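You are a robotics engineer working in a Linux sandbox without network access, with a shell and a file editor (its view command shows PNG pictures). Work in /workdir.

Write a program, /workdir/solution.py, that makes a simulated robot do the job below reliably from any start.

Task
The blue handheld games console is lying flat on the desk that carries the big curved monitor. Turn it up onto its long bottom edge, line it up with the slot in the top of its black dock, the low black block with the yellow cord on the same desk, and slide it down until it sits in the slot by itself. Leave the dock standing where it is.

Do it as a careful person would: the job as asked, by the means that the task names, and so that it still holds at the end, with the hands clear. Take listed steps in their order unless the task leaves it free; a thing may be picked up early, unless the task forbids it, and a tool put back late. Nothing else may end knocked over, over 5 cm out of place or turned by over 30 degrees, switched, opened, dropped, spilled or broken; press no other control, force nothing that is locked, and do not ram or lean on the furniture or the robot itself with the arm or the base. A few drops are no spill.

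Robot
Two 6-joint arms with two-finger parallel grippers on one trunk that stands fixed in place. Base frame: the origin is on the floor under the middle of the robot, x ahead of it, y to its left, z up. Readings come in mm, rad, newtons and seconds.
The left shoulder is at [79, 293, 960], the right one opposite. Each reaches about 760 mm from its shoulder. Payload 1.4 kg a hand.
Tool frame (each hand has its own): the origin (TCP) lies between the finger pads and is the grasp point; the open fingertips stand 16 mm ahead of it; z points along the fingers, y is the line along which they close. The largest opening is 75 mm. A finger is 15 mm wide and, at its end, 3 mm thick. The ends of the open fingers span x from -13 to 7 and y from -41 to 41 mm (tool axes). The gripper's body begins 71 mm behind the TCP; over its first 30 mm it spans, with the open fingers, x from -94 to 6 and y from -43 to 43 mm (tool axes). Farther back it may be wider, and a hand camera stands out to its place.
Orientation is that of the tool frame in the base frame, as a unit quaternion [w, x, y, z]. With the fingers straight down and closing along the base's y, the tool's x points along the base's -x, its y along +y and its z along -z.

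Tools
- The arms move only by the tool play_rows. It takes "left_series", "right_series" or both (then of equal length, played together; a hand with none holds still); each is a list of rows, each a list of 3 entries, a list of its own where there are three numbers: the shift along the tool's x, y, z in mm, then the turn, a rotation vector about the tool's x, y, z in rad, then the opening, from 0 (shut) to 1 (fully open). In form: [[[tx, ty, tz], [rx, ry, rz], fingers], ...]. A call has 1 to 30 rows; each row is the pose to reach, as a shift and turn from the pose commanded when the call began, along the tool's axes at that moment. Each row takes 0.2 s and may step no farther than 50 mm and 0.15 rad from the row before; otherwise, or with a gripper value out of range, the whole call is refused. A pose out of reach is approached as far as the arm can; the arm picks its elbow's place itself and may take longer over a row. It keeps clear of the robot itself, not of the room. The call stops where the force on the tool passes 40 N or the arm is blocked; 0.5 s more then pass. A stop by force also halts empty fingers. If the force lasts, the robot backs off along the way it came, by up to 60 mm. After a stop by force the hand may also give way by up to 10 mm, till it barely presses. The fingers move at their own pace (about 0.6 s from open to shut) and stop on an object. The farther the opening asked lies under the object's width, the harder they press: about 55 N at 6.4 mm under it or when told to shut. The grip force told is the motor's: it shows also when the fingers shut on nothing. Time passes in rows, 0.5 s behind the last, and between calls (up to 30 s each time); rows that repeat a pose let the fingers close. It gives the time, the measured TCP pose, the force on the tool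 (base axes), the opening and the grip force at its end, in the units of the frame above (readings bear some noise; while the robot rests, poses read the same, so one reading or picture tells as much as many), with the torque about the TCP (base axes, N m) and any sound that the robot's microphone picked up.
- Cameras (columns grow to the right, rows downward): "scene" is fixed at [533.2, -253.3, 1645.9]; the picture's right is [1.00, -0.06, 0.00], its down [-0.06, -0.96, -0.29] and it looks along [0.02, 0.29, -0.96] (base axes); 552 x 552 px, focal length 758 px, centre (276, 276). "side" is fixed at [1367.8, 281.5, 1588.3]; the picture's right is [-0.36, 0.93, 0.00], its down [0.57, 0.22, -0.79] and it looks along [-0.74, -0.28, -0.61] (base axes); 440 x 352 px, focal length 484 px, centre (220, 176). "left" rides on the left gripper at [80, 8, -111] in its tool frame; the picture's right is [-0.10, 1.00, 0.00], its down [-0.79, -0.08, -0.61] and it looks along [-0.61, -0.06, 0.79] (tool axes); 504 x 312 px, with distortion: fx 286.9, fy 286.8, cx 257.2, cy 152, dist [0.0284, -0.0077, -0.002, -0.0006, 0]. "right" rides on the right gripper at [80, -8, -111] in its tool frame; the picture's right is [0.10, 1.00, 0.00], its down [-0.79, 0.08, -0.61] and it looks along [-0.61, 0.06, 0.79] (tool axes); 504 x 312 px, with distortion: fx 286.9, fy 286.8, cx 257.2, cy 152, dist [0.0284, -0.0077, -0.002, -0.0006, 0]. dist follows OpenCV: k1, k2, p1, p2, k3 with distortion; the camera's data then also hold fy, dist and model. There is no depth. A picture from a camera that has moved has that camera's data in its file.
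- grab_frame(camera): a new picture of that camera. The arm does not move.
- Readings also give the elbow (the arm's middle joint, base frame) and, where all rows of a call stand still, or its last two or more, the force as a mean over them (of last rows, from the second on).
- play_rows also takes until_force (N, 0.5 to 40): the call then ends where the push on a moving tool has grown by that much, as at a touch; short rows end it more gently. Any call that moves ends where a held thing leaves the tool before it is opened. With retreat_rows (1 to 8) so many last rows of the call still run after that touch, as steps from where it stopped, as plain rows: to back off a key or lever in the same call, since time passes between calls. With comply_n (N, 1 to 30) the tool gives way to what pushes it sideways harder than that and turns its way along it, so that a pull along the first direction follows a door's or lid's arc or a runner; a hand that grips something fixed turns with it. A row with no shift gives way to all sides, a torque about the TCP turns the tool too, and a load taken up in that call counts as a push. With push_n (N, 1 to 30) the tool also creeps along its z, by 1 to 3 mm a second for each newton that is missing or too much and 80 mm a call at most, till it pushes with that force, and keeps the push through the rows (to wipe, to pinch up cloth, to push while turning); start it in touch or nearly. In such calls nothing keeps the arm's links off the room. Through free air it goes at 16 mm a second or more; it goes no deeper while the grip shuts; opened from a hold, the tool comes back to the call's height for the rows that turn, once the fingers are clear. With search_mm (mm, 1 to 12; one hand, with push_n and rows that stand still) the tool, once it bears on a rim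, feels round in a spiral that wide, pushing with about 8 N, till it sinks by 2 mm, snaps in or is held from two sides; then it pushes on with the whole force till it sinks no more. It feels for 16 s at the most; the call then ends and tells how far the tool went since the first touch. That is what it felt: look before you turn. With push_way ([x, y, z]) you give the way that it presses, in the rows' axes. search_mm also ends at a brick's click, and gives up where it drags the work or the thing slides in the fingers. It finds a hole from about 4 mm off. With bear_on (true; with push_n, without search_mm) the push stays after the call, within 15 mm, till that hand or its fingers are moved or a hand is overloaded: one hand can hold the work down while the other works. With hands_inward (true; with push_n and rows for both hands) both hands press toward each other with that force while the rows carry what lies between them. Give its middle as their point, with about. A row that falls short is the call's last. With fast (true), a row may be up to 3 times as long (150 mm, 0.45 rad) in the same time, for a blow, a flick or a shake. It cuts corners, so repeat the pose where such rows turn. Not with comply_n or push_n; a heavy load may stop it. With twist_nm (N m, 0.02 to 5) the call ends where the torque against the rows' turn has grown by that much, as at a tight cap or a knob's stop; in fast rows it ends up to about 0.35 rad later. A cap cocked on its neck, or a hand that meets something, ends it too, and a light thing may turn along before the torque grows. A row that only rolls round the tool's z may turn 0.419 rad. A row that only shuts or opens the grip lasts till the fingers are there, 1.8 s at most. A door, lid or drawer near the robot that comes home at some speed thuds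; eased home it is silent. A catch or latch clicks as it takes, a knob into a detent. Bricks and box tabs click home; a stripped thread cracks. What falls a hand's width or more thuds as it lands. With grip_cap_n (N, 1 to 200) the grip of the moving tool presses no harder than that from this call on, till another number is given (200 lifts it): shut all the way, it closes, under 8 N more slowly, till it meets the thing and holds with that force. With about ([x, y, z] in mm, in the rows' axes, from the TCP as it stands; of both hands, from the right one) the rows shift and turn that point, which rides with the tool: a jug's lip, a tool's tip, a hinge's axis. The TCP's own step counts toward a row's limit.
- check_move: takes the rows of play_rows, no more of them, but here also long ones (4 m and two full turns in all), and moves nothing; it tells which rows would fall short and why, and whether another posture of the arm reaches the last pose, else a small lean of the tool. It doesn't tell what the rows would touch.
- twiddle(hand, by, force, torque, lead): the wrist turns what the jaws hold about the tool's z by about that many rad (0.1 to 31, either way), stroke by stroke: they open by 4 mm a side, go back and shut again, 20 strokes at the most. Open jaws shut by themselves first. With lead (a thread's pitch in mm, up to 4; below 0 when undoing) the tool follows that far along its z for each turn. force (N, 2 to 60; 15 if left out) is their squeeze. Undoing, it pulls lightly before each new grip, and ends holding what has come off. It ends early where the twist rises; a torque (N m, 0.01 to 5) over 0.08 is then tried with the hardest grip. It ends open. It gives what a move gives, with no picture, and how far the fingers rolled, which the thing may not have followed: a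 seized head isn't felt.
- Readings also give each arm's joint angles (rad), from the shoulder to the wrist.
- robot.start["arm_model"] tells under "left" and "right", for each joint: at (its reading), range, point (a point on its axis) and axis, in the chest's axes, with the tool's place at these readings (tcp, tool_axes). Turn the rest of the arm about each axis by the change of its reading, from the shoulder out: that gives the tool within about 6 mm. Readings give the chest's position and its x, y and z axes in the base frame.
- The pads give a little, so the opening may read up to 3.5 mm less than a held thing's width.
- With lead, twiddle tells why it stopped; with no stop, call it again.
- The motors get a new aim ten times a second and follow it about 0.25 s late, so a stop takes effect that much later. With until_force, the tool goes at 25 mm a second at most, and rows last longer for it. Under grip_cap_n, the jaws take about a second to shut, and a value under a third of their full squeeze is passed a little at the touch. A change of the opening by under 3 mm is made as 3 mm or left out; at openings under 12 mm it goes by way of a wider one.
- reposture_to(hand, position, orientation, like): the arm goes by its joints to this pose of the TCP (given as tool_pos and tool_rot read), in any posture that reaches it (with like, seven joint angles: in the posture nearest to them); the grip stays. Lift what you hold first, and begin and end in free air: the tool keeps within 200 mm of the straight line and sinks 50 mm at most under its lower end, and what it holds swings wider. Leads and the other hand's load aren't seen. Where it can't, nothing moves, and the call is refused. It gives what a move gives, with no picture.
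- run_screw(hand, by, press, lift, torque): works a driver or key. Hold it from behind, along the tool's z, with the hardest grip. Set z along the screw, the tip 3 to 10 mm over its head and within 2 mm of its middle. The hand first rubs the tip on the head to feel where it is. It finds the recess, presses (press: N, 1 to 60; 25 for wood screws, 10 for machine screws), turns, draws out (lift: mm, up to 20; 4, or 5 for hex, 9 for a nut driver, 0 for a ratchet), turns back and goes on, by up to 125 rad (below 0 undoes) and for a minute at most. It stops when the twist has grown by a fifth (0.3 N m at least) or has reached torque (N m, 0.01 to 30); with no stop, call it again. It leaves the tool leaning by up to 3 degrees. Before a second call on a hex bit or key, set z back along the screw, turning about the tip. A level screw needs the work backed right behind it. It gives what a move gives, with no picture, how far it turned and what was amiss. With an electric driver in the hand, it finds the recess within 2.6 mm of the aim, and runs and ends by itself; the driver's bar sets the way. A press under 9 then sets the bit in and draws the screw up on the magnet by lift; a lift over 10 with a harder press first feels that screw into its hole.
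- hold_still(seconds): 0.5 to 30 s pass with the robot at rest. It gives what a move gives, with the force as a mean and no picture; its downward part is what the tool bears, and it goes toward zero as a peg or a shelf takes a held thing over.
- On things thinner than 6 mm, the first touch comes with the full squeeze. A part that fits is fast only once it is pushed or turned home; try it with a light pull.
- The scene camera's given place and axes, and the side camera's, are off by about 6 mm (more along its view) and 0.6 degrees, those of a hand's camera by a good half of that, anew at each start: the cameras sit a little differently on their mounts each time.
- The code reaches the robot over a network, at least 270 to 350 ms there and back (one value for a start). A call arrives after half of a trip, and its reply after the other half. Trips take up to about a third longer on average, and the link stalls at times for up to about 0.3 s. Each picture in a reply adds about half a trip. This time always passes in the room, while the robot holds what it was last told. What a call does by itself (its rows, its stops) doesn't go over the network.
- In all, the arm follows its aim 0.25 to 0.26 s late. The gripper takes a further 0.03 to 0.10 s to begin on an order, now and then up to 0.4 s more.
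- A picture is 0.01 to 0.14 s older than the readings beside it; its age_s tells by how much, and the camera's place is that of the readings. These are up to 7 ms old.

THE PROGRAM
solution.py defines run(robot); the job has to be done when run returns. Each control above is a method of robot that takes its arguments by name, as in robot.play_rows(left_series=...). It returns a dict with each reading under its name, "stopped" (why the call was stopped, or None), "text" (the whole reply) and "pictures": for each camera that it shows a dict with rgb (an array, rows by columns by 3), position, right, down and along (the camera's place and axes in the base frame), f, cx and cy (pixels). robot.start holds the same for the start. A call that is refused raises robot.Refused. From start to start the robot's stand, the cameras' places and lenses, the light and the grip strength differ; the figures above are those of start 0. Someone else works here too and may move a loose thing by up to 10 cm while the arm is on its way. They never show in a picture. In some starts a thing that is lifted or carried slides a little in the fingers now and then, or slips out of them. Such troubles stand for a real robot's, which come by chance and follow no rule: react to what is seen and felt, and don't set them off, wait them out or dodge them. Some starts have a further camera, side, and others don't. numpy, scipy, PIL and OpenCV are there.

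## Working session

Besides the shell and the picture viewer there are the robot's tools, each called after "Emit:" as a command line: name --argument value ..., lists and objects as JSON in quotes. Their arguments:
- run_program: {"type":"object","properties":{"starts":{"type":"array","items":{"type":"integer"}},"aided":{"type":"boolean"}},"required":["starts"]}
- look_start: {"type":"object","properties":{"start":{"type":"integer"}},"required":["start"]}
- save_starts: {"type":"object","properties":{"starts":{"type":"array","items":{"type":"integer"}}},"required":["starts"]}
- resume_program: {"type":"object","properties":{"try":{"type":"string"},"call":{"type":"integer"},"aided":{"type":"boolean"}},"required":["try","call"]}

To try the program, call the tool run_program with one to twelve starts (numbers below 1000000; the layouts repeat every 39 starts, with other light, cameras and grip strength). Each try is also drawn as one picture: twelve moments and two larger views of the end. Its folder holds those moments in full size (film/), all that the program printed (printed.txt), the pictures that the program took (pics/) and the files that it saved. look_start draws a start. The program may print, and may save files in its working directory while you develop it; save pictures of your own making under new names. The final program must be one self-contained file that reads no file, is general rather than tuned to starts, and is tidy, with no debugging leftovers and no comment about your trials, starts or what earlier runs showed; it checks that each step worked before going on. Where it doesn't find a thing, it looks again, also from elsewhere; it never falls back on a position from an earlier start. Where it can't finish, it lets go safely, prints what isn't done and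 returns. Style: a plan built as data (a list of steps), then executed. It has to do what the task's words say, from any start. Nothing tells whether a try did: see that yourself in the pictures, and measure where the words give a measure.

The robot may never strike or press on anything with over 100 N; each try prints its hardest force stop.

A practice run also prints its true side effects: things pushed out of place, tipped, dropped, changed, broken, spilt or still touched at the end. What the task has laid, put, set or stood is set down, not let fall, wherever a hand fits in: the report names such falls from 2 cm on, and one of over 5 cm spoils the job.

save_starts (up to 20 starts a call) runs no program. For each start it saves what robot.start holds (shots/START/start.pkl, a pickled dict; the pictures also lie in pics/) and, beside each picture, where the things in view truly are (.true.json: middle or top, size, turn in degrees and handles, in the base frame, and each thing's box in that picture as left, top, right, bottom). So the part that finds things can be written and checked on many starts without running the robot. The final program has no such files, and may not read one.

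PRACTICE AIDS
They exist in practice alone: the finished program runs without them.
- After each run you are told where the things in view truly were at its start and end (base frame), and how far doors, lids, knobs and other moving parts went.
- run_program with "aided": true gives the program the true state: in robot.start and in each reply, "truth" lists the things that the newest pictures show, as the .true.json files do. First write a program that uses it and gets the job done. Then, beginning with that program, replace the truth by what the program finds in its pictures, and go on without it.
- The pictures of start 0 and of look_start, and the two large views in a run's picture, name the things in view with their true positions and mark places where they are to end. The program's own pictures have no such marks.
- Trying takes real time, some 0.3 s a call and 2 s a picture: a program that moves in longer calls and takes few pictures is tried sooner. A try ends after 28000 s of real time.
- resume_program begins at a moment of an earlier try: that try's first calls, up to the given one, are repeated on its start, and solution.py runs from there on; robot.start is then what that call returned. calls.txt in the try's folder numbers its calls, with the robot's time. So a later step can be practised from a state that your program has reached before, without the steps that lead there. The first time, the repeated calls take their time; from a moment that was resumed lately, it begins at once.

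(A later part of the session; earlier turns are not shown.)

```bash
cd /workdir; cat src/p2.py
```

```text
# ---------------------------------------------------------------- pictures

class View:
    """One picture, with the colour cues that tell the things from their surroundings."""

    def __init__(self, camera, picture):
        self.camera, self.picture = camera, picture
        rgb = cv2.GaussianBlur(picture['rgb'].astype(np.float32), (0, 0), 0.6)
        self.size = np.array(rgb.shape[1::-1])
        self.log = np.log(rgb + 25)
        red, green, blue = np.moveaxis(cv2.GaussianBlur(rgb, (0, 0), 0.8), 2, 0)
        light = (red + green + blue) / 3
        self.yellow = (np.minimum(red, green) - blue) / (green + 30)
        self.black = np.clip((110 - light * np.sqrt(85 / np.median(light))) / 50, 0, 1).astype(np.float32)
        self.blue = (blue - red) / (blue + red + 20) / 0.07
        self.dark = -np.log(light + 25) / 0.35

    def project(self, points):
        pic = self.picture
        x, y = np.moveaxis(points[..., :2] / np.maximum(points[..., 2:], 1), -1, 0)
        if 'dist' in pic:
            k1, k2, p1, p2, _ = pic['dist']
            r = np.minimum(x * x + y * y, 2)
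            gain = 1 + k1 * r + k2 * r * r
            x, y = (x * gain + 2 * p1 * x * y + p2 * (r + 2 * x * x), y * gain + p1 * (r + 2 * y * y) + 2 * p2 * x * y)
        return np.stack([pic['f'] * x + pic['cx'] - 0.5, pic.get('fy', pic['f']) * y + pic['cy'] - 0.5], -1)

    def read(self, image, pixels):
        pixels = pixels.astype(np.float32)
        return cv2.remap(image, pixels[..., 0], pixels[..., 1], cv2.INTER_LINEAR, borderMode=cv2.BORDER_REPLICATE)

    def shows(self, pixels):
        return ((pixels > 3) & (pixels < self.size - 4)).all(-1)

    def contrast(self, name, inner, outer):
        """How much the inner pixels look like the thing and the outer ones unlike it; 1 is plain to see."""
        darker = self.read(self.dark, inner) - self.read(self.dark, outer)
        if name == 'console':
            bluer = self.read(self.blue, inner) - self.read(self.blue, outer)
            return np.maximum(bluer + 0.3 * np.clip(darker, 0, 1), 0)
        return np.clip(darker, 0, 1) * self.read(self.black, inner) * (self.read(self.yellow, outer) < 0.4)

    def edges(self, name, pixels, normals, reach):
        """Distance along each normal to the thing's edge, and how far that is to be trusted."""
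        steps = np.arange(-reach - 3, reach + 3.1, 0.5)
        line = pixels[:, None] + steps[None, :, None] * normals[:, None]
        colour = self.read(self.log, line)
        slope = norm(colour[:, 7:-5] - colour[:, 5:-7], axis=2)
        contrast = self.contrast(name, line[:, 2:-10], line[:, 10:-2])
        contrast /= np.maximum(contrast.max(1, keepdims=True), 1)
        score = slope * contrast * np.where(contrast.max(1, keepdims=True) < 1, 1, contrast)
        steps, row = steps[6:-6], np.arange(len(pixels))
        best = np.argmax(np.sqrt(score) * np.exp(-0.5 * (steps / reach) ** 2), axis=1)
        near = np.clip(best[:, None] + np.arange(-2, 3), 0, len(steps) - 1)
        weight = slope[row[:, None], near] ** 3 + 1e-9
        trust = np.clip((score[row, best] - 0.03) / 0.1, 0, 1) * (best > 0) * (best < len(steps) - 1)
        return (steps[near] * weight).sum(1) / weight.sum(1), trust

    def silhouette(self, M, solid, spacing):
        """Points of a solid (posed by M in the camera) that lie on its outline, with outward normals."""
        seen = apply(M, solid.points)
        if seen[:, 2].min() < 15:
            return np.zeros((0, 3)), np.zeros((0, 2))
        ring = cv2.convexHull((seen[:, :2] / seen[:, 2:]).astype(np.float32), returnPoints=False)[:, 0]
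        ring = np.r_[ring, ring[0]]
        corners = self.project(seen[ring])
        sides = np.diff(corners, axis=0)
        lengths = norm(sides, axis=1) + 1e-9
        walked = np.r_[0, np.cumsum(lengths)]
        marks = np.arange(spacing / 2, min(walked[-1], 4000), spacing)
        i = np.searchsorted(walked, marks) - 1
        part = ((marks - walked[i]) / lengths[i])[:, None]
        near, far = seen[ring[i], 2:], seen[ring[i + 1], 2:]
        part = part * near / (part * near + (1 - part) * far)
        normals = np.c_[sides[i, 1], -sides[i, 0]] / lengths[i, None]
        normals *= np.sign(((corners[i] - corners[:-1].mean(0)) * normals).sum(1))[:, None]
        return solid.points[ring[i]] * (1 - part) + solid.points[ring[i + 1]] * part, normals


# ---------------------------------------------------------------- estimate

def on_desk(mm, degrees):
    """The spread of a thing that is level on the desk."""
    return [mm, mm, 0.5, 0.2, 0.2, degrees]


class Belief:
    """Best guess of where cameras, hands and things truly are, with their joint uncertainty."""

    NAMES = ('scene', 'scene lens', 'left', 'left lens', 'right', 'right lens', 'console', 'dock')

    def __init__(self):
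        self.pose = {'scene lens': np.eye(4)}
        self.cov = np.eye(6 * len(self.NAMES)) * 1e-6
        self.gap = {}

    def rows(self, name):
        first = 6 * self.NAMES.index(name)
        return slice(first, first + 6)

    def place(self, name, pose, spread, on=None):
        """Start a pose afresh; with `on`, it shares the error of the pose that it rests on."""
        self.pose[name] = pose
        link = np.eye(len(self.cov))
        link[self.rows(name)] = 0
        if on:
            link[self.rows(name), self.rows(on)] = adjoint(inv(pose) @ self.pose[on])
        self.cov = link @ self.cov @ link.T
        self.loosen([name], pose, spread)

    def loosen(self, names, about, spread):
        """Allow that these poses have moved as one, by about `spread` in the axes of `about`."""
        noise = np.zeros((len(self.cov), 6))
        for name in names:
            noise[self.rows(name)] = adjoint(inv(self.pose[name]) @ about) * spread
        self.cov = self.cov + noise @ noise.T

    def correct(self, change):
        self.pose = {name: pose @ motion(change[self.rows(name)]) for name, pose in self.pose.items()}

    def eye(self, camera):
        return self.pose[camera] @ self.pose[camera + ' lens']

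    def shape(self, name):
        return SHAPES[name] if name in SHAPES else finger_shape(round(self.gap[name]))

    def outline(self, view, name, spacing=4.0):
        """The unhidden outline of a body: its points, pixels and outward normals."""
        to_camera = inv(self.eye(view.camera))
        M = to_camera @ self.pose[name]
        pieces = [view.silhouette(M, solid, spacing) for solid in self.shape(name)]
        points, normals = (np.vstack(column) for column in zip(*pieces))
        piece = np.concatenate([np.full(len(p), k) for k, (p, _) in enumerate(pieces)])
        seen = apply(M, points)
        pixels = view.project(seen)
        free = view.shows(pixels)
        beside = seen + np.pad(normals, ((0, 0), (0, 1))) * seen[:, 2:] * 2.5 / view.picture['f']
        for other in [n for n in ('console', 'dock', 'left', 'right') if n in self.pose]:
            back = inv(to_camera @ self.pose[other])
            solids = self.shape(other) + ([] if other in SHAPES else PALM[:1] if other == view.camera else PALM)
            margin = 0 if other == name else 1.5 if other in SHAPES else 3 if other == view.camera else 8
            # An outline counts only where nothing of a like colour lies behind it either.
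            probe = apply(back, beside if name == 'console' and other in SHAPES else 4 * beside)
            for k, solid in enumerate(solids):
                if name == 'dock' and other == 'console':
                    free &= ~solid.hides(back[:3, 3], apply(back, seen), margin)
                else:
                    free &= ~solid.hides(back[:3, 3], probe, margin) | ((piece == k) & (other == name))
        return points[free], pixels[free], normals[free]

    def sensitivity(self, view, name, points):
        """Pixels moved by each of the points for a small change of each pose."""
        holder, lens = view.camera, view.camera + ' lens'
        M = inv(self.eye(holder)) @ self.pose[name]
        pixels = view.project(apply(M, points))
        local = np.stack([view.project(apply(M @ motion(0.01 * six), points)) - pixels for six in np.eye(6)], -1) / 0.01
        J = np.zeros((len(points), 2, len(self.cov)))
        J[..., self.rows(name)] += local
        J[..., self.rows(holder)] -= local @ adjoint(inv(self.pose[name]) @ self.pose[holder])
        J[..., self.rows(lens)] -= local @ adjoint(inv(M))
        return J

    def search(self, view, names):
        """A few distinct corrections under which the colours fit the outlines well."""
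        parts = [(name, *self.outline(view, name, 6.0)) for name in names]
        parts = [(name, pixels, normals, self.sensitivity(view, name, points))
                 for name, points, pixels, normals in parts if len(points)]
        if not parts:
            return []
        root = np.linalg.cholesky(self.cov + 1e-6 * np.eye(len(self.cov)))
        moves = np.vstack([J for *_, J in parts]).reshape(-1, len(root)) @ root
        _, sizes, ways = np.linalg.svd(moves / np.sqrt(len(moves) / 2), full_matrices=False)
        sizes, ways = sizes[sizes > 0.6], ways[sizes > 0.6]
        if not len(sizes):
            return [np.zeros(len(root))]
        basis = root @ ways.T
        random = np.random.default_rng(0)
        guesses = 1.4 * random.standard_normal((4000, len(sizes)))
        for grain in (4.0, 2.5, 1.5, 1.0, 0.5, 0.0):
            score = -2.0 * np.log1p((guesses ** 2).sum(1) / 2)
            for name, pixels, normals, J in parts:
                moved = pixels + np.tensordot(guesses, J @ basis, (1, 2))
                score += np.log1p(view.contrast(name, moved - 2.5 * normals, moved + 2.5 * normals)).sum(1)
            best = []
            while len(best) < (12 if grain > 2 else 3) and np.isfinite(score.max()):
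                best.append(guesses[np.argmax(score)])
                score[norm((guesses - best[-1]) * sizes, axis=1) < 4] = -np.inf
            jitter = random.standard_normal((1200 // len(best), len(best), len(sizes))) * np.minimum(grain / sizes, 0.6)
            guesses = np.vstack([best, (best + jitter).reshape(-1, len(sizes))])
        return [basis @ guess for guess in best]

    def refine(self, view, names, change):
        """Pull the outlines onto the picture's edges. Gives the new belief and each body's (share, count) matched."""
        new = copy.copy(self)
        stiffness = inv(self.cov + 1e-6 * np.eye(len(self.cov)))
        for reach in (4, 3, 3):
            new.pose = self.pose
            new.correct(change)
            found = []
            for name in names:
                points, pixels, normals = new.outline(view, name)
                if len(points):
                    J = (new.sensitivity(view, name, points) * normals[..., None]).sum(1)
                    found.append((np.full(len(J), name), J, *view.edges(name, pixels, normals, reach)))
            if not found:
                return self, {}
            owner, J, distance, trust = (np.concatenate(column) for column in zip(*found))
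            wanted = distance + J @ change
            for width in (2.0, 1.5, 1.0, 0.8, 0.8):
                weight = trust / (1 + ((wanted - J @ change) / width) ** 2) ** 2 / 2.0 ** 2
                information = stiffness + J.T @ (J * weight[:, None])
                change = np.linalg.solve(information, J.T @ (weight * wanted))
        new.pose, new.cov = self.pose, inv(information)
        new.correct(change)
        match = trust * np.exp(-0.5 * (wanted - J @ change) ** 2)
        return new, {name: (match[owner == name].mean(), match[owner == name].sum()) for name in names if name in owner}

    def see(self, view, names):
        """Take in a picture. Gives the new belief and the bodies that it was found to show."""
        fits = [self.refine(view, names, change) for change in self.search(view, names)]
        new, match = max(fits, key=lambda fit: sum(count for _, count in fit[1].values()), default=(self, {}))
        good = [name for name in names if name in match and match[name][0] > 0.3 and match[name][1] > 7]
        if len(good) == len(match):
            return new, match
        return self.see(view, good) if good else (self, {})

    def top_view(self, view, image, height, corner, cells, cell):
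        """The image as it would look from straight above, on a level plane."""
        x, y = np.meshgrid(*(corner[k] + cell * np.arange(cells[k]) for k in (0, 1)), indexing='ij')
        seen = apply(inv(self.eye(view.camera)), np.stack([x, y, np.full_like(x, height)], -1))
        pixels = view.project(seen)
        shown = view.shows(pixels) & (seen[..., 2] > 15)
        flat = view.read(image, pixels)
        return np.where(shown, flat, np.median(flat[shown]) if shown.any() else 0).astype(np.float32)

    def spots(self, view, image, height, size, count):
        """The level poses within reach where an oblong of this size stands out most in the image."""
        corner, cell = np.array([300.0, -500.0]), 4.0
        flat = self.top_view(view, image, height, corner, (170, 250), cell)
        x, y = np.meshgrid(*[cell * np.arange(-40, 41)] * 2, indexing='ij')
        yaws, scores = np.arange(-90, 90, 6), []
        for c, s in zip(np.cos(np.radians(yaws)), np.sin(np.radians(yaws))):
            along, across = (c * x + s * y), (c * y - s * x)
            inside = np.abs(along) < size[0] / 2, np.abs(across) < size[1] / 2
            zones = [inside[0] & inside[1]]
            zones += [inside[1] & (np.abs(side * along - size[0] / 2 - 22) < 12) for side in (-1, 1)]
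            zones += [inside[0] & (np.abs(side * across - size[1] / 2 - 22) < 12) for side in (-1, 1)]
            core, *rims = (cv2.filter2D(flat, -1, (zone / zone.sum()).astype(np.float32)) for zone in zones)
            scores.append(core - np.mean(np.sort(rims, axis=0)[2:], axis=0))
        scores, found = np.array(scores), []
        for _ in range(count):
            k, i, j = np.unravel_index(np.argmax(scores), scores.shape)
            found.append(shift(*(corner + cell * np.array([i, j])), DESK) @ turn('z', yaws[k]))
            scores[:, max(i - 15, 0):i + 16, max(j - 15, 0):j + 16] = -np.inf
        return found

    def choose(self, view, name, guesses, spread):
        """Try a thing at each of the guessed poses. Gives the belief that fits best, or None."""
        best, rating = None, 0.5
        for guess in guesses:
            trial = copy.deepcopy(self)
            trial.place(name, guess, np.zeros(6))
            trial.loosen([name], footing(guess), spread)
            trial, match = trial.see(view, [name])
            share = match[name][0] if match and match[name][1] > 25 else 0
            if name == 'dock' and share and trial.shows_cord(view):
                share += 0.15
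            if share > rating:
                best, rating = trial, share
        return best

    def find(self, view, name):
        """Look all over the desk for a thing, in a picture from above. The console may lie or stand."""
        if name == 'console':
            lying = self.spots(view, view.blue, DESK + THICKNESS, (LENGTH - 15, WIDTH), 2)
            standing = self.spots(view, view.blue, DESK + WIDTH, (LENGTH - 50, THICKNESS), 2)
            guesses = [outward(spot) @ shift(0, 0, THICKNESS / 2) for spot in lying]
            guesses += [upright(outward(spot), height) for spot in standing for height in (0, SLOT_FLOOR)]
        else:
            spots = self.spots(view, view.dark, DESK + FRONT_HEIGHT, (DOCK_LENGTH, DOCK_WIDTH), 4)
            guesses = [spot @ turn('z', yaw) for spot in spots for yaw in (0, 180)]
        return self.choose(view, name, guesses, on_desk(30, 8))

    def sample(self, view, image, name, xs, ys, zs):
        """The image's values at a grid of points in a body's frame."""
        grid = np.stack(np.meshgrid(xs, ys, zs, indexing='ij'), -1).reshape(len(xs), -1, 3)
        return view.read(image, view.project(apply(inv(self.eye(view.camera)) @ self.pose[name], grid)))

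    def shows_cord(self, view):
        """Whether a yellow cord lies behind the dock's tall wall, and not before its low one."""
        along, out = np.arange(-90, 91, 2), np.arange(34, 110, 2)
        behind, before = (self.sample(view, view.yellow, 'dock', along, side * out, [4]) for side in (1, -1))
        level = np.median([behind, before]) + 0.17
        return (behind > level).sum() > 2 * (before > level).sum() + 10

    def shows_contacts(self, view, side):
        """Whether the pair of gold contacts shows on the console's long edge on this side (+y or -y)."""
        along = np.arange(-60, 61)
        blue = self.sample(view, view.blue, 'console', along, [side * WIDTH / 2], [-1, 0, 1, 2]).mean(1)
        pair = max(blue[np.abs(along - x) < 3].mean() for x in (-11, 11))
        return np.median(blue) - pair > 1.2
```

```bash
cd /workdir; cat src/p3.py; cat src/dbg.py
```

```text
# ---------------------------------------------------------------- robot

class Setback(Exception):
    """A step did not work. The plan is to be taken up again at the step named `resume`."""

    def __init__(self, reason, resume='park the hands'):
        super().__init__(reason)
        self.resume = resume


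def camera_pose(picture):
    return frame(np.array([picture['right'], picture['down'], picture['along']]).T, picture['position'])


def tool_reading(reply, hand):
    w, x, y, z = reply[hand + '_tool_rot']
    return frame(Rotation.from_quat([x, y, z, w]).as_matrix(), reply[hand + '_tool_pos'])


def follow(pose, before, after):
    """Move a pose as another one moved: the same shift in the base frame, the same turn in its own."""
    return frame(pose[:3, :3] @ before[:3, :3].T @ after[:3, :3], pose[:3, 3] + after[:3, 3] - before[:3, 3])


class Rig:
    """Moves the hands and takes pictures, and keeps the belief up to date with both."""

    def __init__(self, robot):
        self.robot, self.belief = robot, Belief()
        self.reading, self.command, self.opening, self.views = {}, {}, {}, {}
        self.holding = False
        pictures = robot.start['pictures']
        self.belief.place('scene', camera_pose(pictures['scene']), [5, 5, 9, 0.6, 0.6, 0.6])
        for hand in ('left', 'right'):
            self.reading[hand] = self.command[hand] = tool_reading(robot.start, hand)
            self.opening[hand], self.belief.gap[hand] = 1.0, robot.start[hand + '_finger_gap']
            self.belief.place(hand, self.reading[hand], [7, 7, 7, 2.5, 2.5, 2.5])
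            self.belief.place(hand + ' lens', inv(self.reading[hand]) @ camera_pose(pictures[hand]),
                              [3, 3, 4, 0.3, 0.3, 0.3])

    def take(self, reply):
        """Move the believed hands, and what they hold, as the readings have moved."""
        belief = self.belief
        for hand, before in self.reading.items():
            self.reading[hand], belief.gap[hand] = tool_reading(reply, hand), reply[hand + '_finger_gap']
            names = [hand] + ['console'] * (self.holding and hand == 'right')
            moved = follow(belief.pose[hand], before, self.reading[hand]) @ inv(belief.pose[hand])
            belief.pose = {name: moved @ pose if name in names else pose for name, pose in belief.pose.items()}
            mm, degrees = apart(before, self.reading[hand])
            if mm > 0.3 or degrees > 0.1:
                belief.loosen(names, belief.pose[hand], np.repeat(
                    [min(0.8 + 0.03 * mm + 0.1 * degrees, 7), min(0.35 + 0.006 * mm + 0.05 * degrees, 2.5)], 3))

    def row(self, hand, six):
        return [six[:3].tolist(), np.radians(six[3:]).tolist(), self.opening[hand]]

    def play(self, hand, command, step, opening=None):
        """Command a new pose, at `step` mm a row. Gives whether the call ran to its end."""
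        if opening is not None:
            self.opening[hand] = opening
        six, before = difference(self.command[hand], command), self.reading[hand]
        count = int(np.clip(np.ceil(max(norm(six[:3]), 3.5 * norm(six[3:])) / step), 2, 30))
        rows = [self.row(hand, six * k / count) for k in range(1, count + 1)]
        reply = self.robot.play_rows(**{hand + '_series': rows})
        self.take(reply)
        complete = not reply['stopped'] and 'out of reach' not in reply['text']
        self.command[hand] = command if complete else follow(self.command[hand], before, self.reading[hand])
        if reply['stopped'] and 'left the tool' not in reply['stopped']:
            raise Setback(reply['stopped'])
        return complete

    def move(self, hand, goal, step=28, tries=1, within=1.5, opening=None):
        """Bring the hand's true pose to `goal`, adding what the soft joints leave over up to `tries` times."""
        for _ in range(tries):
            complete = self.play(hand, follow(self.command[hand], self.belief.pose[hand], goal), step, opening)
            mm, degrees = apart(self.belief.pose[hand], goal)
            if not complete or max(mm, 3 * degrees) < within:
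                break

    def unload(self, hand, goal):
        """Command the pose that an empty hand would need, so that the support takes the load over."""
        self.play(hand, follow(self.reading[hand], self.belief.pose[hand], goal), 3)

    def grip(self, hand, opening):
        self.play(hand, self.command[hand], 1, opening)
        return self.belief.gap[hand]

    def reaches(self, hand, goals):
        """Whether the arm can go through these true poses."""
        command = self.command[hand]
        rows = [self.row(hand, difference(command, follow(command, self.belief.pose[hand], goal))) for goal in goals]
        return 'fall short' not in self.robot.check_move(**{hand + '_series': rows})['text']

    def view(self, camera):
        self.views[camera] = View(camera, self.robot.grab_frame(camera=camera)['pictures'][camera])
        return self.views[camera]

    def look(self, camera, *names):
        """Take a picture and learn from it. Gives, for each named body, the share of its outline that fits."""
        self.belief.loosen([camera], self.belief.pose[camera], [0.2, 0.2, 0.2, 0.04, 0.04, 0.04])
        self.belief, match = self.belief.see(self.view(camera), names)
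        return [match[name][0] if name in match else 0 for name in names]




# ======== development logging (not part of the final file)
import pickle, time
np.set_printoptions(precision=1, suppress=True, linewidth=220)
_L = open('log.txt', 'w'); _S = {'n': 0, 'truth': {}, 'step': '', 'depth': 0}
_print = print
def print(*a):
    t = ' '.join(str(x) for x in a); _L.write(t + '\n'); _L.flush()
    if t.startswith('=='): _S['step'] = t[3:]
    elif not t.startswith(' '): _print(t)
def _tr():
    c, d = _S['truth'].get('handheld console'), _S['truth'].get('console dock')
    if not c or not d: return ''
    D = shift(*d['centre'][:2], 720) @ turn('z', d['yaw'])
    return f"TRUE {apply(inv(D), c['centre'])} yaw {c['yaw'] - d['yaw']:.0f} tilt {c['tilt']} foot {c['foot_top_z'][0] - 720:.0f} dock {d['centre'][:2]} {d['yaw']}"
def _est(b):
    if 'console' not in b.pose or 'dock' not in b.pose: return ''
    M = inv(b.pose['dock']) @ b.pose['console']
    g = difference(GRIP, inv(b.pose['console']) @ b.pose['right']); gp = (inv(b.pose['console']) @ b.pose['right'])[:3, 3] - GRIP[:3, 3]
    return f"EST {M[:3, 3]} ypr {Rotation.from_matrix(M[:3, :3]).as_euler('ZYX', degrees=True)} grip {gp} {g[3:]}"
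_take, _play, _look, _view, _see = Rig.take, Rig.play, Rig.look, Rig.view, Belief.see
def take(self, reply):
    _S['reply'] = reply
    return _take(self, reply)
class _Spy:
    def __init__(self, robot): self._r = robot
    def __getattr__(self, k):
        f = getattr(self._r, k)
        if k not in ('play_rows', 'grab_frame'): return f
        def g(**kw):
            reply = f(**kw)
            if isinstance(reply.get('truth'), list): _S['truth'].update({t['name']: t for t in reply['truth']})
            return reply
        return g
_run = run
def run(robot): _run(_Spy(robot))
def play(self, hand, command, step, opening=None, **o):
    r0, c0 = self.reading[hand], self.command[hand]
    try: return _play(self, hand, command, step, opening, **o)
    finally: _played(self, hand, command, r0, c0)
def _played(self, hand, command, r0, c0):
    R = _S['reply']; r1 = self.reading[hand]
    U = turn('z', 28)[:3, :3].T
    e = np.degrees(Rotation.from_matrix(r1[:3, :3] @ self.command[hand][:3, :3].T).as_rotvec())
    short = ' '.join(l[l.index('(row'):] for l in R['text'].split('\n') if 'out of reach' in l and '(row' in l)
    print(f"   {hand} at {r1[:3, 3].round()} cmd {U @ (command - c0)[:3, 3]} moved {U @ (r1 - r0)[:3, 3]} off {U @ (r1 - self.command[hand])[:3, 3]} {U @ e} F {R.get(hand + '_contact_force')} gap {R.get(hand + '_finger_gap')} q4 {R[hand + '_joint angles'][4]:.2f} t {R.get('clock')} {'STOP ' + R['stopped'] if R['stopped'] else ''} {'SHORT ' + short if short else ''} {'SOUND ' + str(R['sound']) if R.get('sound') else ''}")
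def see(self, view, names):
    _S['depth'] += 1; new, match = _see(self, view, names); _S['depth'] -= 1
    if not _S['depth']:
        pickle.dump(dict(pose=self.pose, cov=self.cov, gap=self.gap, after=new.pose, cam=view.camera, pic={**view.picture, 'rgb': view.picture['rgb'].astype(np.uint8)}, names=names, truth=dict(_S['truth']), step=_S['step']), open(f"see_{_S['n']:03d}.pkl", 'wb'))
        print(f"  #{_S['n']} {view.camera:5s}", ' '.join(f"{k[:4]}:" + (f"{match[k][0]:.2f}/{match[k][1]:.0f}" if k in match else 'MISS') for k in names), _est(new), _tr()); _S['n'] += 1
    return new, match
Rig.take, Rig.play, Belief.see = take, play, see
def _named(step):
    def action(job):
        print('==', step.name); return step.action(job)
    return step._replace(action=action)
PLAN = [_named(step) for step in PLAN]; SET_DOWN = _named(SET_DOWN)
_contacts = Belief.shows_contacts
def shows_contacts(self, view, side):
    along = np.arange(-60, 61); blue = self.sample(view, view.blue, 'console', along, [side * WIDTH / 2], [-1, 0, 1, 2]).mean(1)
    print(f" contacts {np.median(blue) - max(blue[np.abs(along - x) < 3].mean() for x in (-11, 11)):.1f}"); return _contacts(self, view, side)
Belief.shows_contacts = shows_contacts
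```

```bash
cd /workdir; cat src/p4.py
```

```text
# ---------------------------------------------------------------- the job

PARKED = {'left': shift(330, 330, 920) @ pointing(0, 80, 0), 'right': shift(400, -300, 860) @ pointing(30, 60, 0)}
LOOKOUT = {'left': shift(400, 170, 980) @ pointing(-15, 88, 0), 'right': shift(400, -130, 980) @ pointing(15, 88, 0)}
# The right hand on the console's near end: fingers on its faces, slanting toward its bottom edge.
GRIP = shift(-110, -12, 0) @ pointing(45, 0, 90)
# Heights of the bottom edge over the desk, and the place across the slot from which it is lifted over the low wall.
CARRY, HOVER, BESIDE = 25.0, FRONT_HEIGHT + 14, -85.0
FLAT, STANDING, IN_SLOT, SEATED = 'flat', 'standing', 'in the slot', 'seated'


class Job:
    """The steps of the plan, and what they need to know of the console and the dock."""

    def __init__(self, robot):
        self.rig = Rig(robot)
        self.finger_pictures = [robot.start['pictures']['right']]
        # The console is too wide for the fingers; lying flat, it is taken where its end overhangs the desk.
        first = self.rig.belief.find(View('scene', robot.start['pictures']['scene']), 'console')
        self.overhang = first and first.pose['console']
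        self.taken, self.tip = None, 0

    # ---- where things are

    def pose(self, name):
        return self.rig.belief.pose[name]

    def slot(self):
        return outward(self.pose('dock'))

    def seating(self):
        """The middle of the console's bottom edge: along the slot, across it and over the desk."""
        return apply(inv(self.slot()) @ self.pose('console'), [0, WIDTH / 2, 0])

    def state(self):
        console = self.pose('console')
        if abs(console[2, 2]) > 0.5:
            return FLAT
        along, across, height = self.seating()
        if abs(along) > DOCK_LENGTH / 2 or abs(across) > 10 or height > FRONT_HEIGHT:
            return STANDING
        home = -12 < along < 25 and height < SLOT_FLOOR + 6 and abs(console[2, 0]) < 0.07
        return SEATED if home and not self.rig.holding else IN_SLOT

    def misfit(self, goal):
        """How far the console's two ends are from a goal, along each of its axes."""
        corners = np.array([[x, y, 0] for x in (-85, 85) for y in (-20, WIDTH / 2)])
        return np.abs(apply(inv(goal) @ self.pose('console'), corners) - corners).max(0)

    def hand_for(self, goal):
        """The pose of the right hand that puts the held console at a goal."""
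        return goal @ inv(self.pose('console')) @ self.pose('right')

    def over_slot(self, height, across=0.0, clear=16.0):
        """The held console along the slot, drawn back as far as keeps the fingers clear of the dock's end."""
        tips = [(flank, 0, z) for z, flank, _ in FINGER[:3]]
        lead = apply(inv(self.pose('console')) @ self.pose('right'), tips)[:, 0].max()
        return upright(self.slot(), height, across, min(-DOCK_LENGTH / 2 - clear - lead, -2))

    def open_grip(self, tip, back=0.0, aside=0.0):
        """The open hand round the resting console's end, tipped by an angle, or drawn back from there."""
        console = self.pose('console')
        place = apply(console, GRIP[:3, 3] + [-back, 3 - aside, 0]) + [0, 0, 4]
        return frame((rolled(console, tip) @ GRIP)[:3, :3], place)

    # ---- looking

    def aim_camera(self, hand, target, yaw, pitch, distance):
        """Hold a hand so that its camera sees the target clear of the fingers."""
        R = pointing(yaw, pitch + 25, 0)
        eye = target - distance * turn('ZY', [yaw, pitch])[:3, 0]
        self.rig.move(hand, shift(*(eye - apply(R, self.pose(hand + ' lens')[:3, 3]))) @ R, opening=0.0)

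    def find(self, name):
        """Find a thing afresh, with the scene camera or else from either hand."""
        rig = self.rig
        for camera in ('scene', 'left', 'right'):
            if camera in LOOKOUT:
                rig.move(camera, LOOKOUT[camera], opening=1.0)
            found = rig.belief.find(rig.view(camera), name)
            rig.belief = found or rig.belief
            if camera in LOOKOUT:
                rig.move(camera, PARKED[camera])
            if found:
                return
        raise Setback(f'the {name} is not to be seen')

    def measure_dock(self):
        """Measure the dock anew from the left hand's post; it may have been moved."""
        guesses = [self.pose('dock') @ turn('z', yaw) for yaw in (0, 180)]
        found = self.rig.belief.choose(self.rig.view('left'), 'dock', guesses, on_desk(25, 5))
        if not found:
            raise Setback('the dock is not where it was')
        self.rig.belief = found

    def confirm_console(self):
        """Make sure that the console rests where it did, and see how the right hand stands to it."""
        rig, console = self.rig, self.pose('console')
        fresh = rig.belief.choose(rig.view('scene'), 'console', [console], on_desk(35, 8))
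        if fresh and apart(fresh.pose['console'], console)[0] > 12:
            raise Setback('the console has been moved')
        rig.belief, _ = rig.belief.see(rig.views['scene'], ['console'])
        if not any(rig.look('right', 'console')):
            raise Setback('the console is not where it was')

    def observe(self):
        """Measure console and dock with all cameras; the console may have slid between the pads."""
        rig, before = self.rig, self.rig.belief
        if rig.holding and before.gap['right'] < THICKNESS - 6:
            rig.holding, rig.command['right'] = False, rig.reading['right']
            raise Setback('the console slipped out of the fingers')
        slack = 0.2 if rig.holding else 2.0
        for doubt, needed in ((1, 0.7), (4, 0.5)):
            rig.belief = copy.deepcopy(before)
            rig.belief.loosen(['dock'], self.pose('dock'), doubt * np.array([1.5, 1.5, 0, 0, 0, 0.7]))
            rig.belief.loosen(['console'], self.pose('console') @ shift(-100, 0, 0),
                              doubt * np.array([4, 6, slack, slack, slack / 2, 3]))
            console, dock = zip(*(rig.look(hand, 'console', 'dock') for hand in ('left', 'right')))
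            console = sorted([*console, *rig.look('scene', 'console')])
            if console[-1] > needed and console[-2] and any(dock):
                return
        rig.belief = before
        raise Setback(f"the {'console' if any(dock) else 'dock'} is not where it should be")

    # ---- moving the console

    def drag(self, goal):
        """Press two fingertips on the flat console, and slide it some way toward a pose on the desk."""
        rig, start = self.rig, footing(self.pose('console'))
        way = goal[:3, 3] - self.pose('console')[:3, 3]
        way = np.r_[way[:2], 0] * min(1, 90 / (norm(way) + 1))
        twist = np.clip(heading(inv(start) @ goal), -30, 30)
        touch = shift(*start[:2, 3], DESK + THICKNESS) @ pointing(15 - twist / 2, 45, 0) @ shift(0, 0, -16)
        rig.move('right', shift(-40, 0, 45) @ touch, opening=0.75)
        self.confirm_console()
        rig.move('right', shift(0, 0, 12) @ touch, 12, 2, 4)
        rig.move('right', shift(0, 0, -28) @ touch, 5)
        rig.move('right', shift(*way) @ start @ turn('z', twist) @ inv(start) @ self.pose('right'), 5, 2, 4)
        rig.unload('right', shift(0, 0, 15) @ self.pose('right'))
        rig.move('right', shift(-60, 0, 40) @ self.pose('right'))
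        rig.move('right', PARKED['right'])

    def carry(self, goal, step=12, tries=3):
        """Move the held console toward a pose, then see where it has got to."""
        self.rig.move('right', self.hand_for(goal), step, tries)
        self.observe()

    def steer(self, goal, allowed, rounds=4, step=12):
        """Carry the upright console until its misfit to a goal, worked out afresh each time, is allowed."""
        while (self.misfit(goal()) > allowed).any():
            if not rounds:
                raise Setback('the console would not go where it was steered')
            rounds -= 1
            self.carry(goal(), step)
            hold = inv(self.pose('console')) @ self.pose('right')
            if ((hold - GRIP)[:2, 3] < -13).any() or apart(hold, GRIP)[1] > 14:
                raise Setback('the console has slid in the fingers', 'take hold')

    # ---- steps

    def set_down(self):
        """Rest the held console on the desk or in the slot, and loosen the grip."""
        rig = self.rig
        if not rig.holding:
            return
        if self.state() == STANDING and BESIDE + 15 < self.seating()[1] < -BESIDE:
            rig.move('right', self.hand_for(self.over_slot(self.seating()[2], BESIDE)), 12, 3)
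        goal = {FLAT: self.taken, IN_SLOT: self.over_slot(SLOT_FLOOR),
                STANDING: upright(footing(self.pose('console')), 0)}[self.state()]
        rig.move('right', self.hand_for(shift(0, 0, 3) @ goal), 5, 3, 3)
        rig.unload('right', self.hand_for(goal))
        rig.holding = False
        rig.move('right', self.open_grip(self.tip) if self.state() == FLAT else self.pose('right'), 1, opening=0.6)
        rig.belief.place('console', goal, [4, 2, 4, 2, 1.5, 1], on='scene')

    def park(self):
        rig = self.rig
        if 'console' in rig.belief.pose and self.pose('right')[2, 3] < PARKED['right'][2, 3] - 10:
            rig.grip('right', max(rig.opening['right'], 0.6))
            rig.move('right', self.pose('right') @ shift(0, 0, -80), 12)
        rig.move('left', PARKED['left'], opening=0.0)
        rig.move('right', PARKED['right'], opening=1.0)

    def find_things(self):
        self.rig.belief.pose.pop('dock', None)
        self.find('console')
        self.find('dock')
        if self.overhang is None:
            self.overhang = self.pose('console')

    def slide_to_edge(self):
        """Bring a flat console that has been displaced back to where its end overhangs the desk."""
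        for _ in range(12):
            console = self.pose('console')
            along, across, _ = apply(inv(self.overhang) @ console, GRIP[:3, 3]) - GRIP[:3, 3]
            if along + 0.5 * abs(across) < 8 and abs(across) < 25 and apart(self.overhang, console)[1] < 10:
                return
            self.drag(self.overhang)
            self.find('console')
            if self.pose('console')[:3, 0] @ console[:3, 0] < 0:
                self.turn_frame()
        raise Setback("the console would not slide to the desk's edge")

    def turn_frame(self):
        self.rig.belief.place('console', self.pose('console') @ turn('z', 180), on_desk(2, 1), on='scene')

    def find_bottom_edge(self):
        """Look at the long edges for the charging contacts."""
        rig = self.rig
        for hand, side in (('left', 1), ('right', -1)):
            self.aim_camera(hand, self.pose('console')[:3, 3], heading(self.pose('console')) - 45 * side, 32, 330)
            if not any(rig.look(hand, 'console')):
                raise Setback('the console is not where it was')
            if rig.belief.shows_contacts(rig.views[hand], side):
                break
        else:
            raise Setback("the console's contacts are not to be seen")
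        if side < 0:
            self.park()
            self.turn_frame()
            raise Setback('the console has to be turned round', "slide it to the desk's edge")

    def watch_dock(self):
        """Post the left hand where its camera overlooks the dock."""
        self.aim_camera('left', apply(self.slot(), [-10, 0, 58]), heading(self.slot()) - 70, 38, 370)
        self.rig.look('left', 'console')
        self.measure_dock()

    def approach(self):
        """The wrist cannot lie level so low, so a flat console is met with the hand tipped as little as will do."""
        rig, flat = self.rig, self.state() == FLAT
        rig.move('right', shift(0, 0, 95 if flat else 20) @ self.open_grip(35 if flat else 0, 45, 55), opening=1.0)
        self.confirm_console()
        self.finger_pictures.append(rig.views['right'].picture)
        self.tip = next((tip for tip in (range(12, 37, 3) if flat else [0]) if rig.reaches(
            'right', [self.open_grip(tip + 3, 22, 60), self.open_grip(tip - 2, 2)])), None)
        if self.tip is None:
            raise Setback("the console's end is out of reach")
        rig.move('right', self.open_grip(self.tip + 7 * flat, 22, 60), 20, 2, 4)
        self.confirm_console()
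        self.finger_pictures.append(rig.views['right'].picture)
        # In the mean of several pictures only the fingers stay sharp; they show how the camera sits on the hand.
        mean = dict(self.finger_pictures[0], rgb=np.mean([picture['rgb'] for picture in self.finger_pictures], 0))
        rig.belief, _ = rig.belief.see(View('right', mean), ['right'])

    def take_hold(self):
        rig, flat = self.rig, self.state() == FLAT
        tip = self.tip if flat else 0
        for back in (0, 6, 11):
            for extra in (8, 0, 0, 0):
                rig.move('right', self.open_grip(tip + flat * extra / 2, back + extra), 12, 3)
                rig.belief.loosen(['console'], footing(self.pose('console')), on_desk(0.7, 0.3))
                if not any(rig.look('right', 'console')):
                    raise Setback('the console is not where it was')
                if not extra and apart(self.pose('right'), self.open_grip(tip, back))[0] < 2.5:
                    break
            self.taken = rolled(self.pose('console'), tip)
            rig.move('right', self.taken @ shift(-back, 0, 0) @ GRIP, 2, opening=0.45)
            if abs(rig.grip('right', 0.0) - THICKNESS) < 4:
                break
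            rig.move('right', self.open_grip(tip, back), 1, opening=1.0)
        else:
            self.overhang = self.overhang @ shift(-12 * flat, 0, 0)
            raise Setback('the fingers did not close on the console alone')
        # The pads have turned the console parallel to themselves.
        six = difference(self.taken @ GRIP, self.pose('right'))
        held = self.pose('right') @ inv(GRIP @ motion(six * [1, 0, 1, 0, 1, 0]))
        rig.belief.place('console', held, [2, 2, 0.7, 1, 1, 1.5], on='right')
        rig.holding = True
        self.observe()

    def turn_up(self):
        flat = rolled(self.taken, -self.tip)
        self.carry(shift(0, 0, 20) @ rolled(flat, 40), tries=2)
        self.carry(shift(0, 0, CARRY) @ rolled(flat, 90))
        if self.state() == FLAT:
            raise Setback('the console did not come upright')

    def bring_to_dock(self):
        place = footing(self.pose('console'))
        self.steer(lambda: upright(place, CARRY), [15, 10, 12])
        self.measure_dock()
        self.steer(lambda: self.over_slot(CARRY + 5, BESIDE), [12, 12, 12])
        self.steer(lambda: self.over_slot(HOVER + 6, 0.7 * BESIDE), [10, 9, 10])

    def line_up(self):
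        self.steer(lambda: self.over_slot(HOVER + 4, -10, 22), [10, 10, 8])
        self.steer(lambda: self.over_slot(HOVER - 2, 0, 22), [6, 8, 2.5], 8, 8)

    def slide_down(self):
        for _ in range(12):
            height = self.seating()[2]
            along, _, across = self.misfit(self.over_slot(height, 0, 15))
            if height < SLOT_FLOOR + 6 and along < 5:
                break
            if height < FRONT_HEIGHT or across < 3:
                height = min(max(height - 14, SLOT_FLOOR + 1), height)
            self.carry(self.over_slot(height, 0, 15 if height < 35 else 20), 5, 1)
        else:
            raise Setback('the console would not go down the slot')
        self.rig.unload('right', self.hand_for(self.over_slot(SLOT_FLOOR, 0, 13)))
        self.observe()
        if self.state() != IN_SLOT or self.seating()[2] > SLOT_FLOOR + 6:
            raise Setback("the console does not rest on the slot's floor")

    def let_go(self):
        rig, slot = self.rig, self.slot()
        rig.holding = False
        for way, step, opening in (((-3, 0, 0), 2, 0.36), ((-45, 0, 0), 8, 0.36), ((-50, -50, 40), 20, 1.0)):
            rig.move('right', slot @ shift(*way) @ inv(slot) @ self.pose('right'), step, opening=opening)

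    def check_seat(self):
        self.observe()
        if self.state() != SEATED:
            raise Setback('the console does not sit in the middle of the slot')


# A step is taken if the console is in one of its states, or always if it names none.
Step = collections.namedtuple('Step', 'name action states')
SET_DOWN = Step('set it down', Job.set_down, ())
PLAN = [
    Step('park the hands', Job.park, ()),
    Step('find the console and the dock', Job.find_things, ()),
    Step("slide it to the desk's edge", Job.slide_to_edge, (FLAT,)),
    Step('find its bottom edge', Job.find_bottom_edge, (FLAT,)),
    Step('watch the dock', Job.watch_dock, ()),
    Step('approach', Job.approach, (FLAT, STANDING, IN_SLOT)),
    Step('take hold', Job.take_hold, (FLAT, STANDING, IN_SLOT)),
    Step('turn it up', Job.turn_up, (FLAT,)),
    Step('bring it to the dock', Job.bring_to_dock, (STANDING,)),
    Step('line it up with the slot', Job.line_up, (STANDING,)),
    Step('slide it down', Job.slide_down, (STANDING, IN_SLOT)),
    Step('let go', Job.let_go, (IN_SLOT,)),
    Step('check the seat', Job.check_seat, ()),
]
ATTEMPTS = 8


def execute(job, steps):
    """Take the steps in their order. Gives the setback that ended them, if any."""
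    for step in steps:
        try:
            if not step.states or job.state() in step.states:
                step.action(job)
        except (Setback, job.rig.robot.Refused) as trouble:
            print(f'Could not {step.name}: {trouble}.')
            return trouble if isinstance(trouble, Setback) else Setback(str(trouble))
    return None


def run(robot):
    job, steps = Job(robot), PLAN
    for _ in range(ATTEMPTS):
        setback = execute(job, steps)
        if not setback:
            print('Done: the console sits in its dock.')
            return
        steps = [SET_DOWN] + PLAN[[step.name for step in PLAN].index(setback.resume):]
    execute(job, [SET_DOWN])
    execute(job, PLAN[:1])
    print(f'Not done: the console is not seated in its dock ({setback}).')
```

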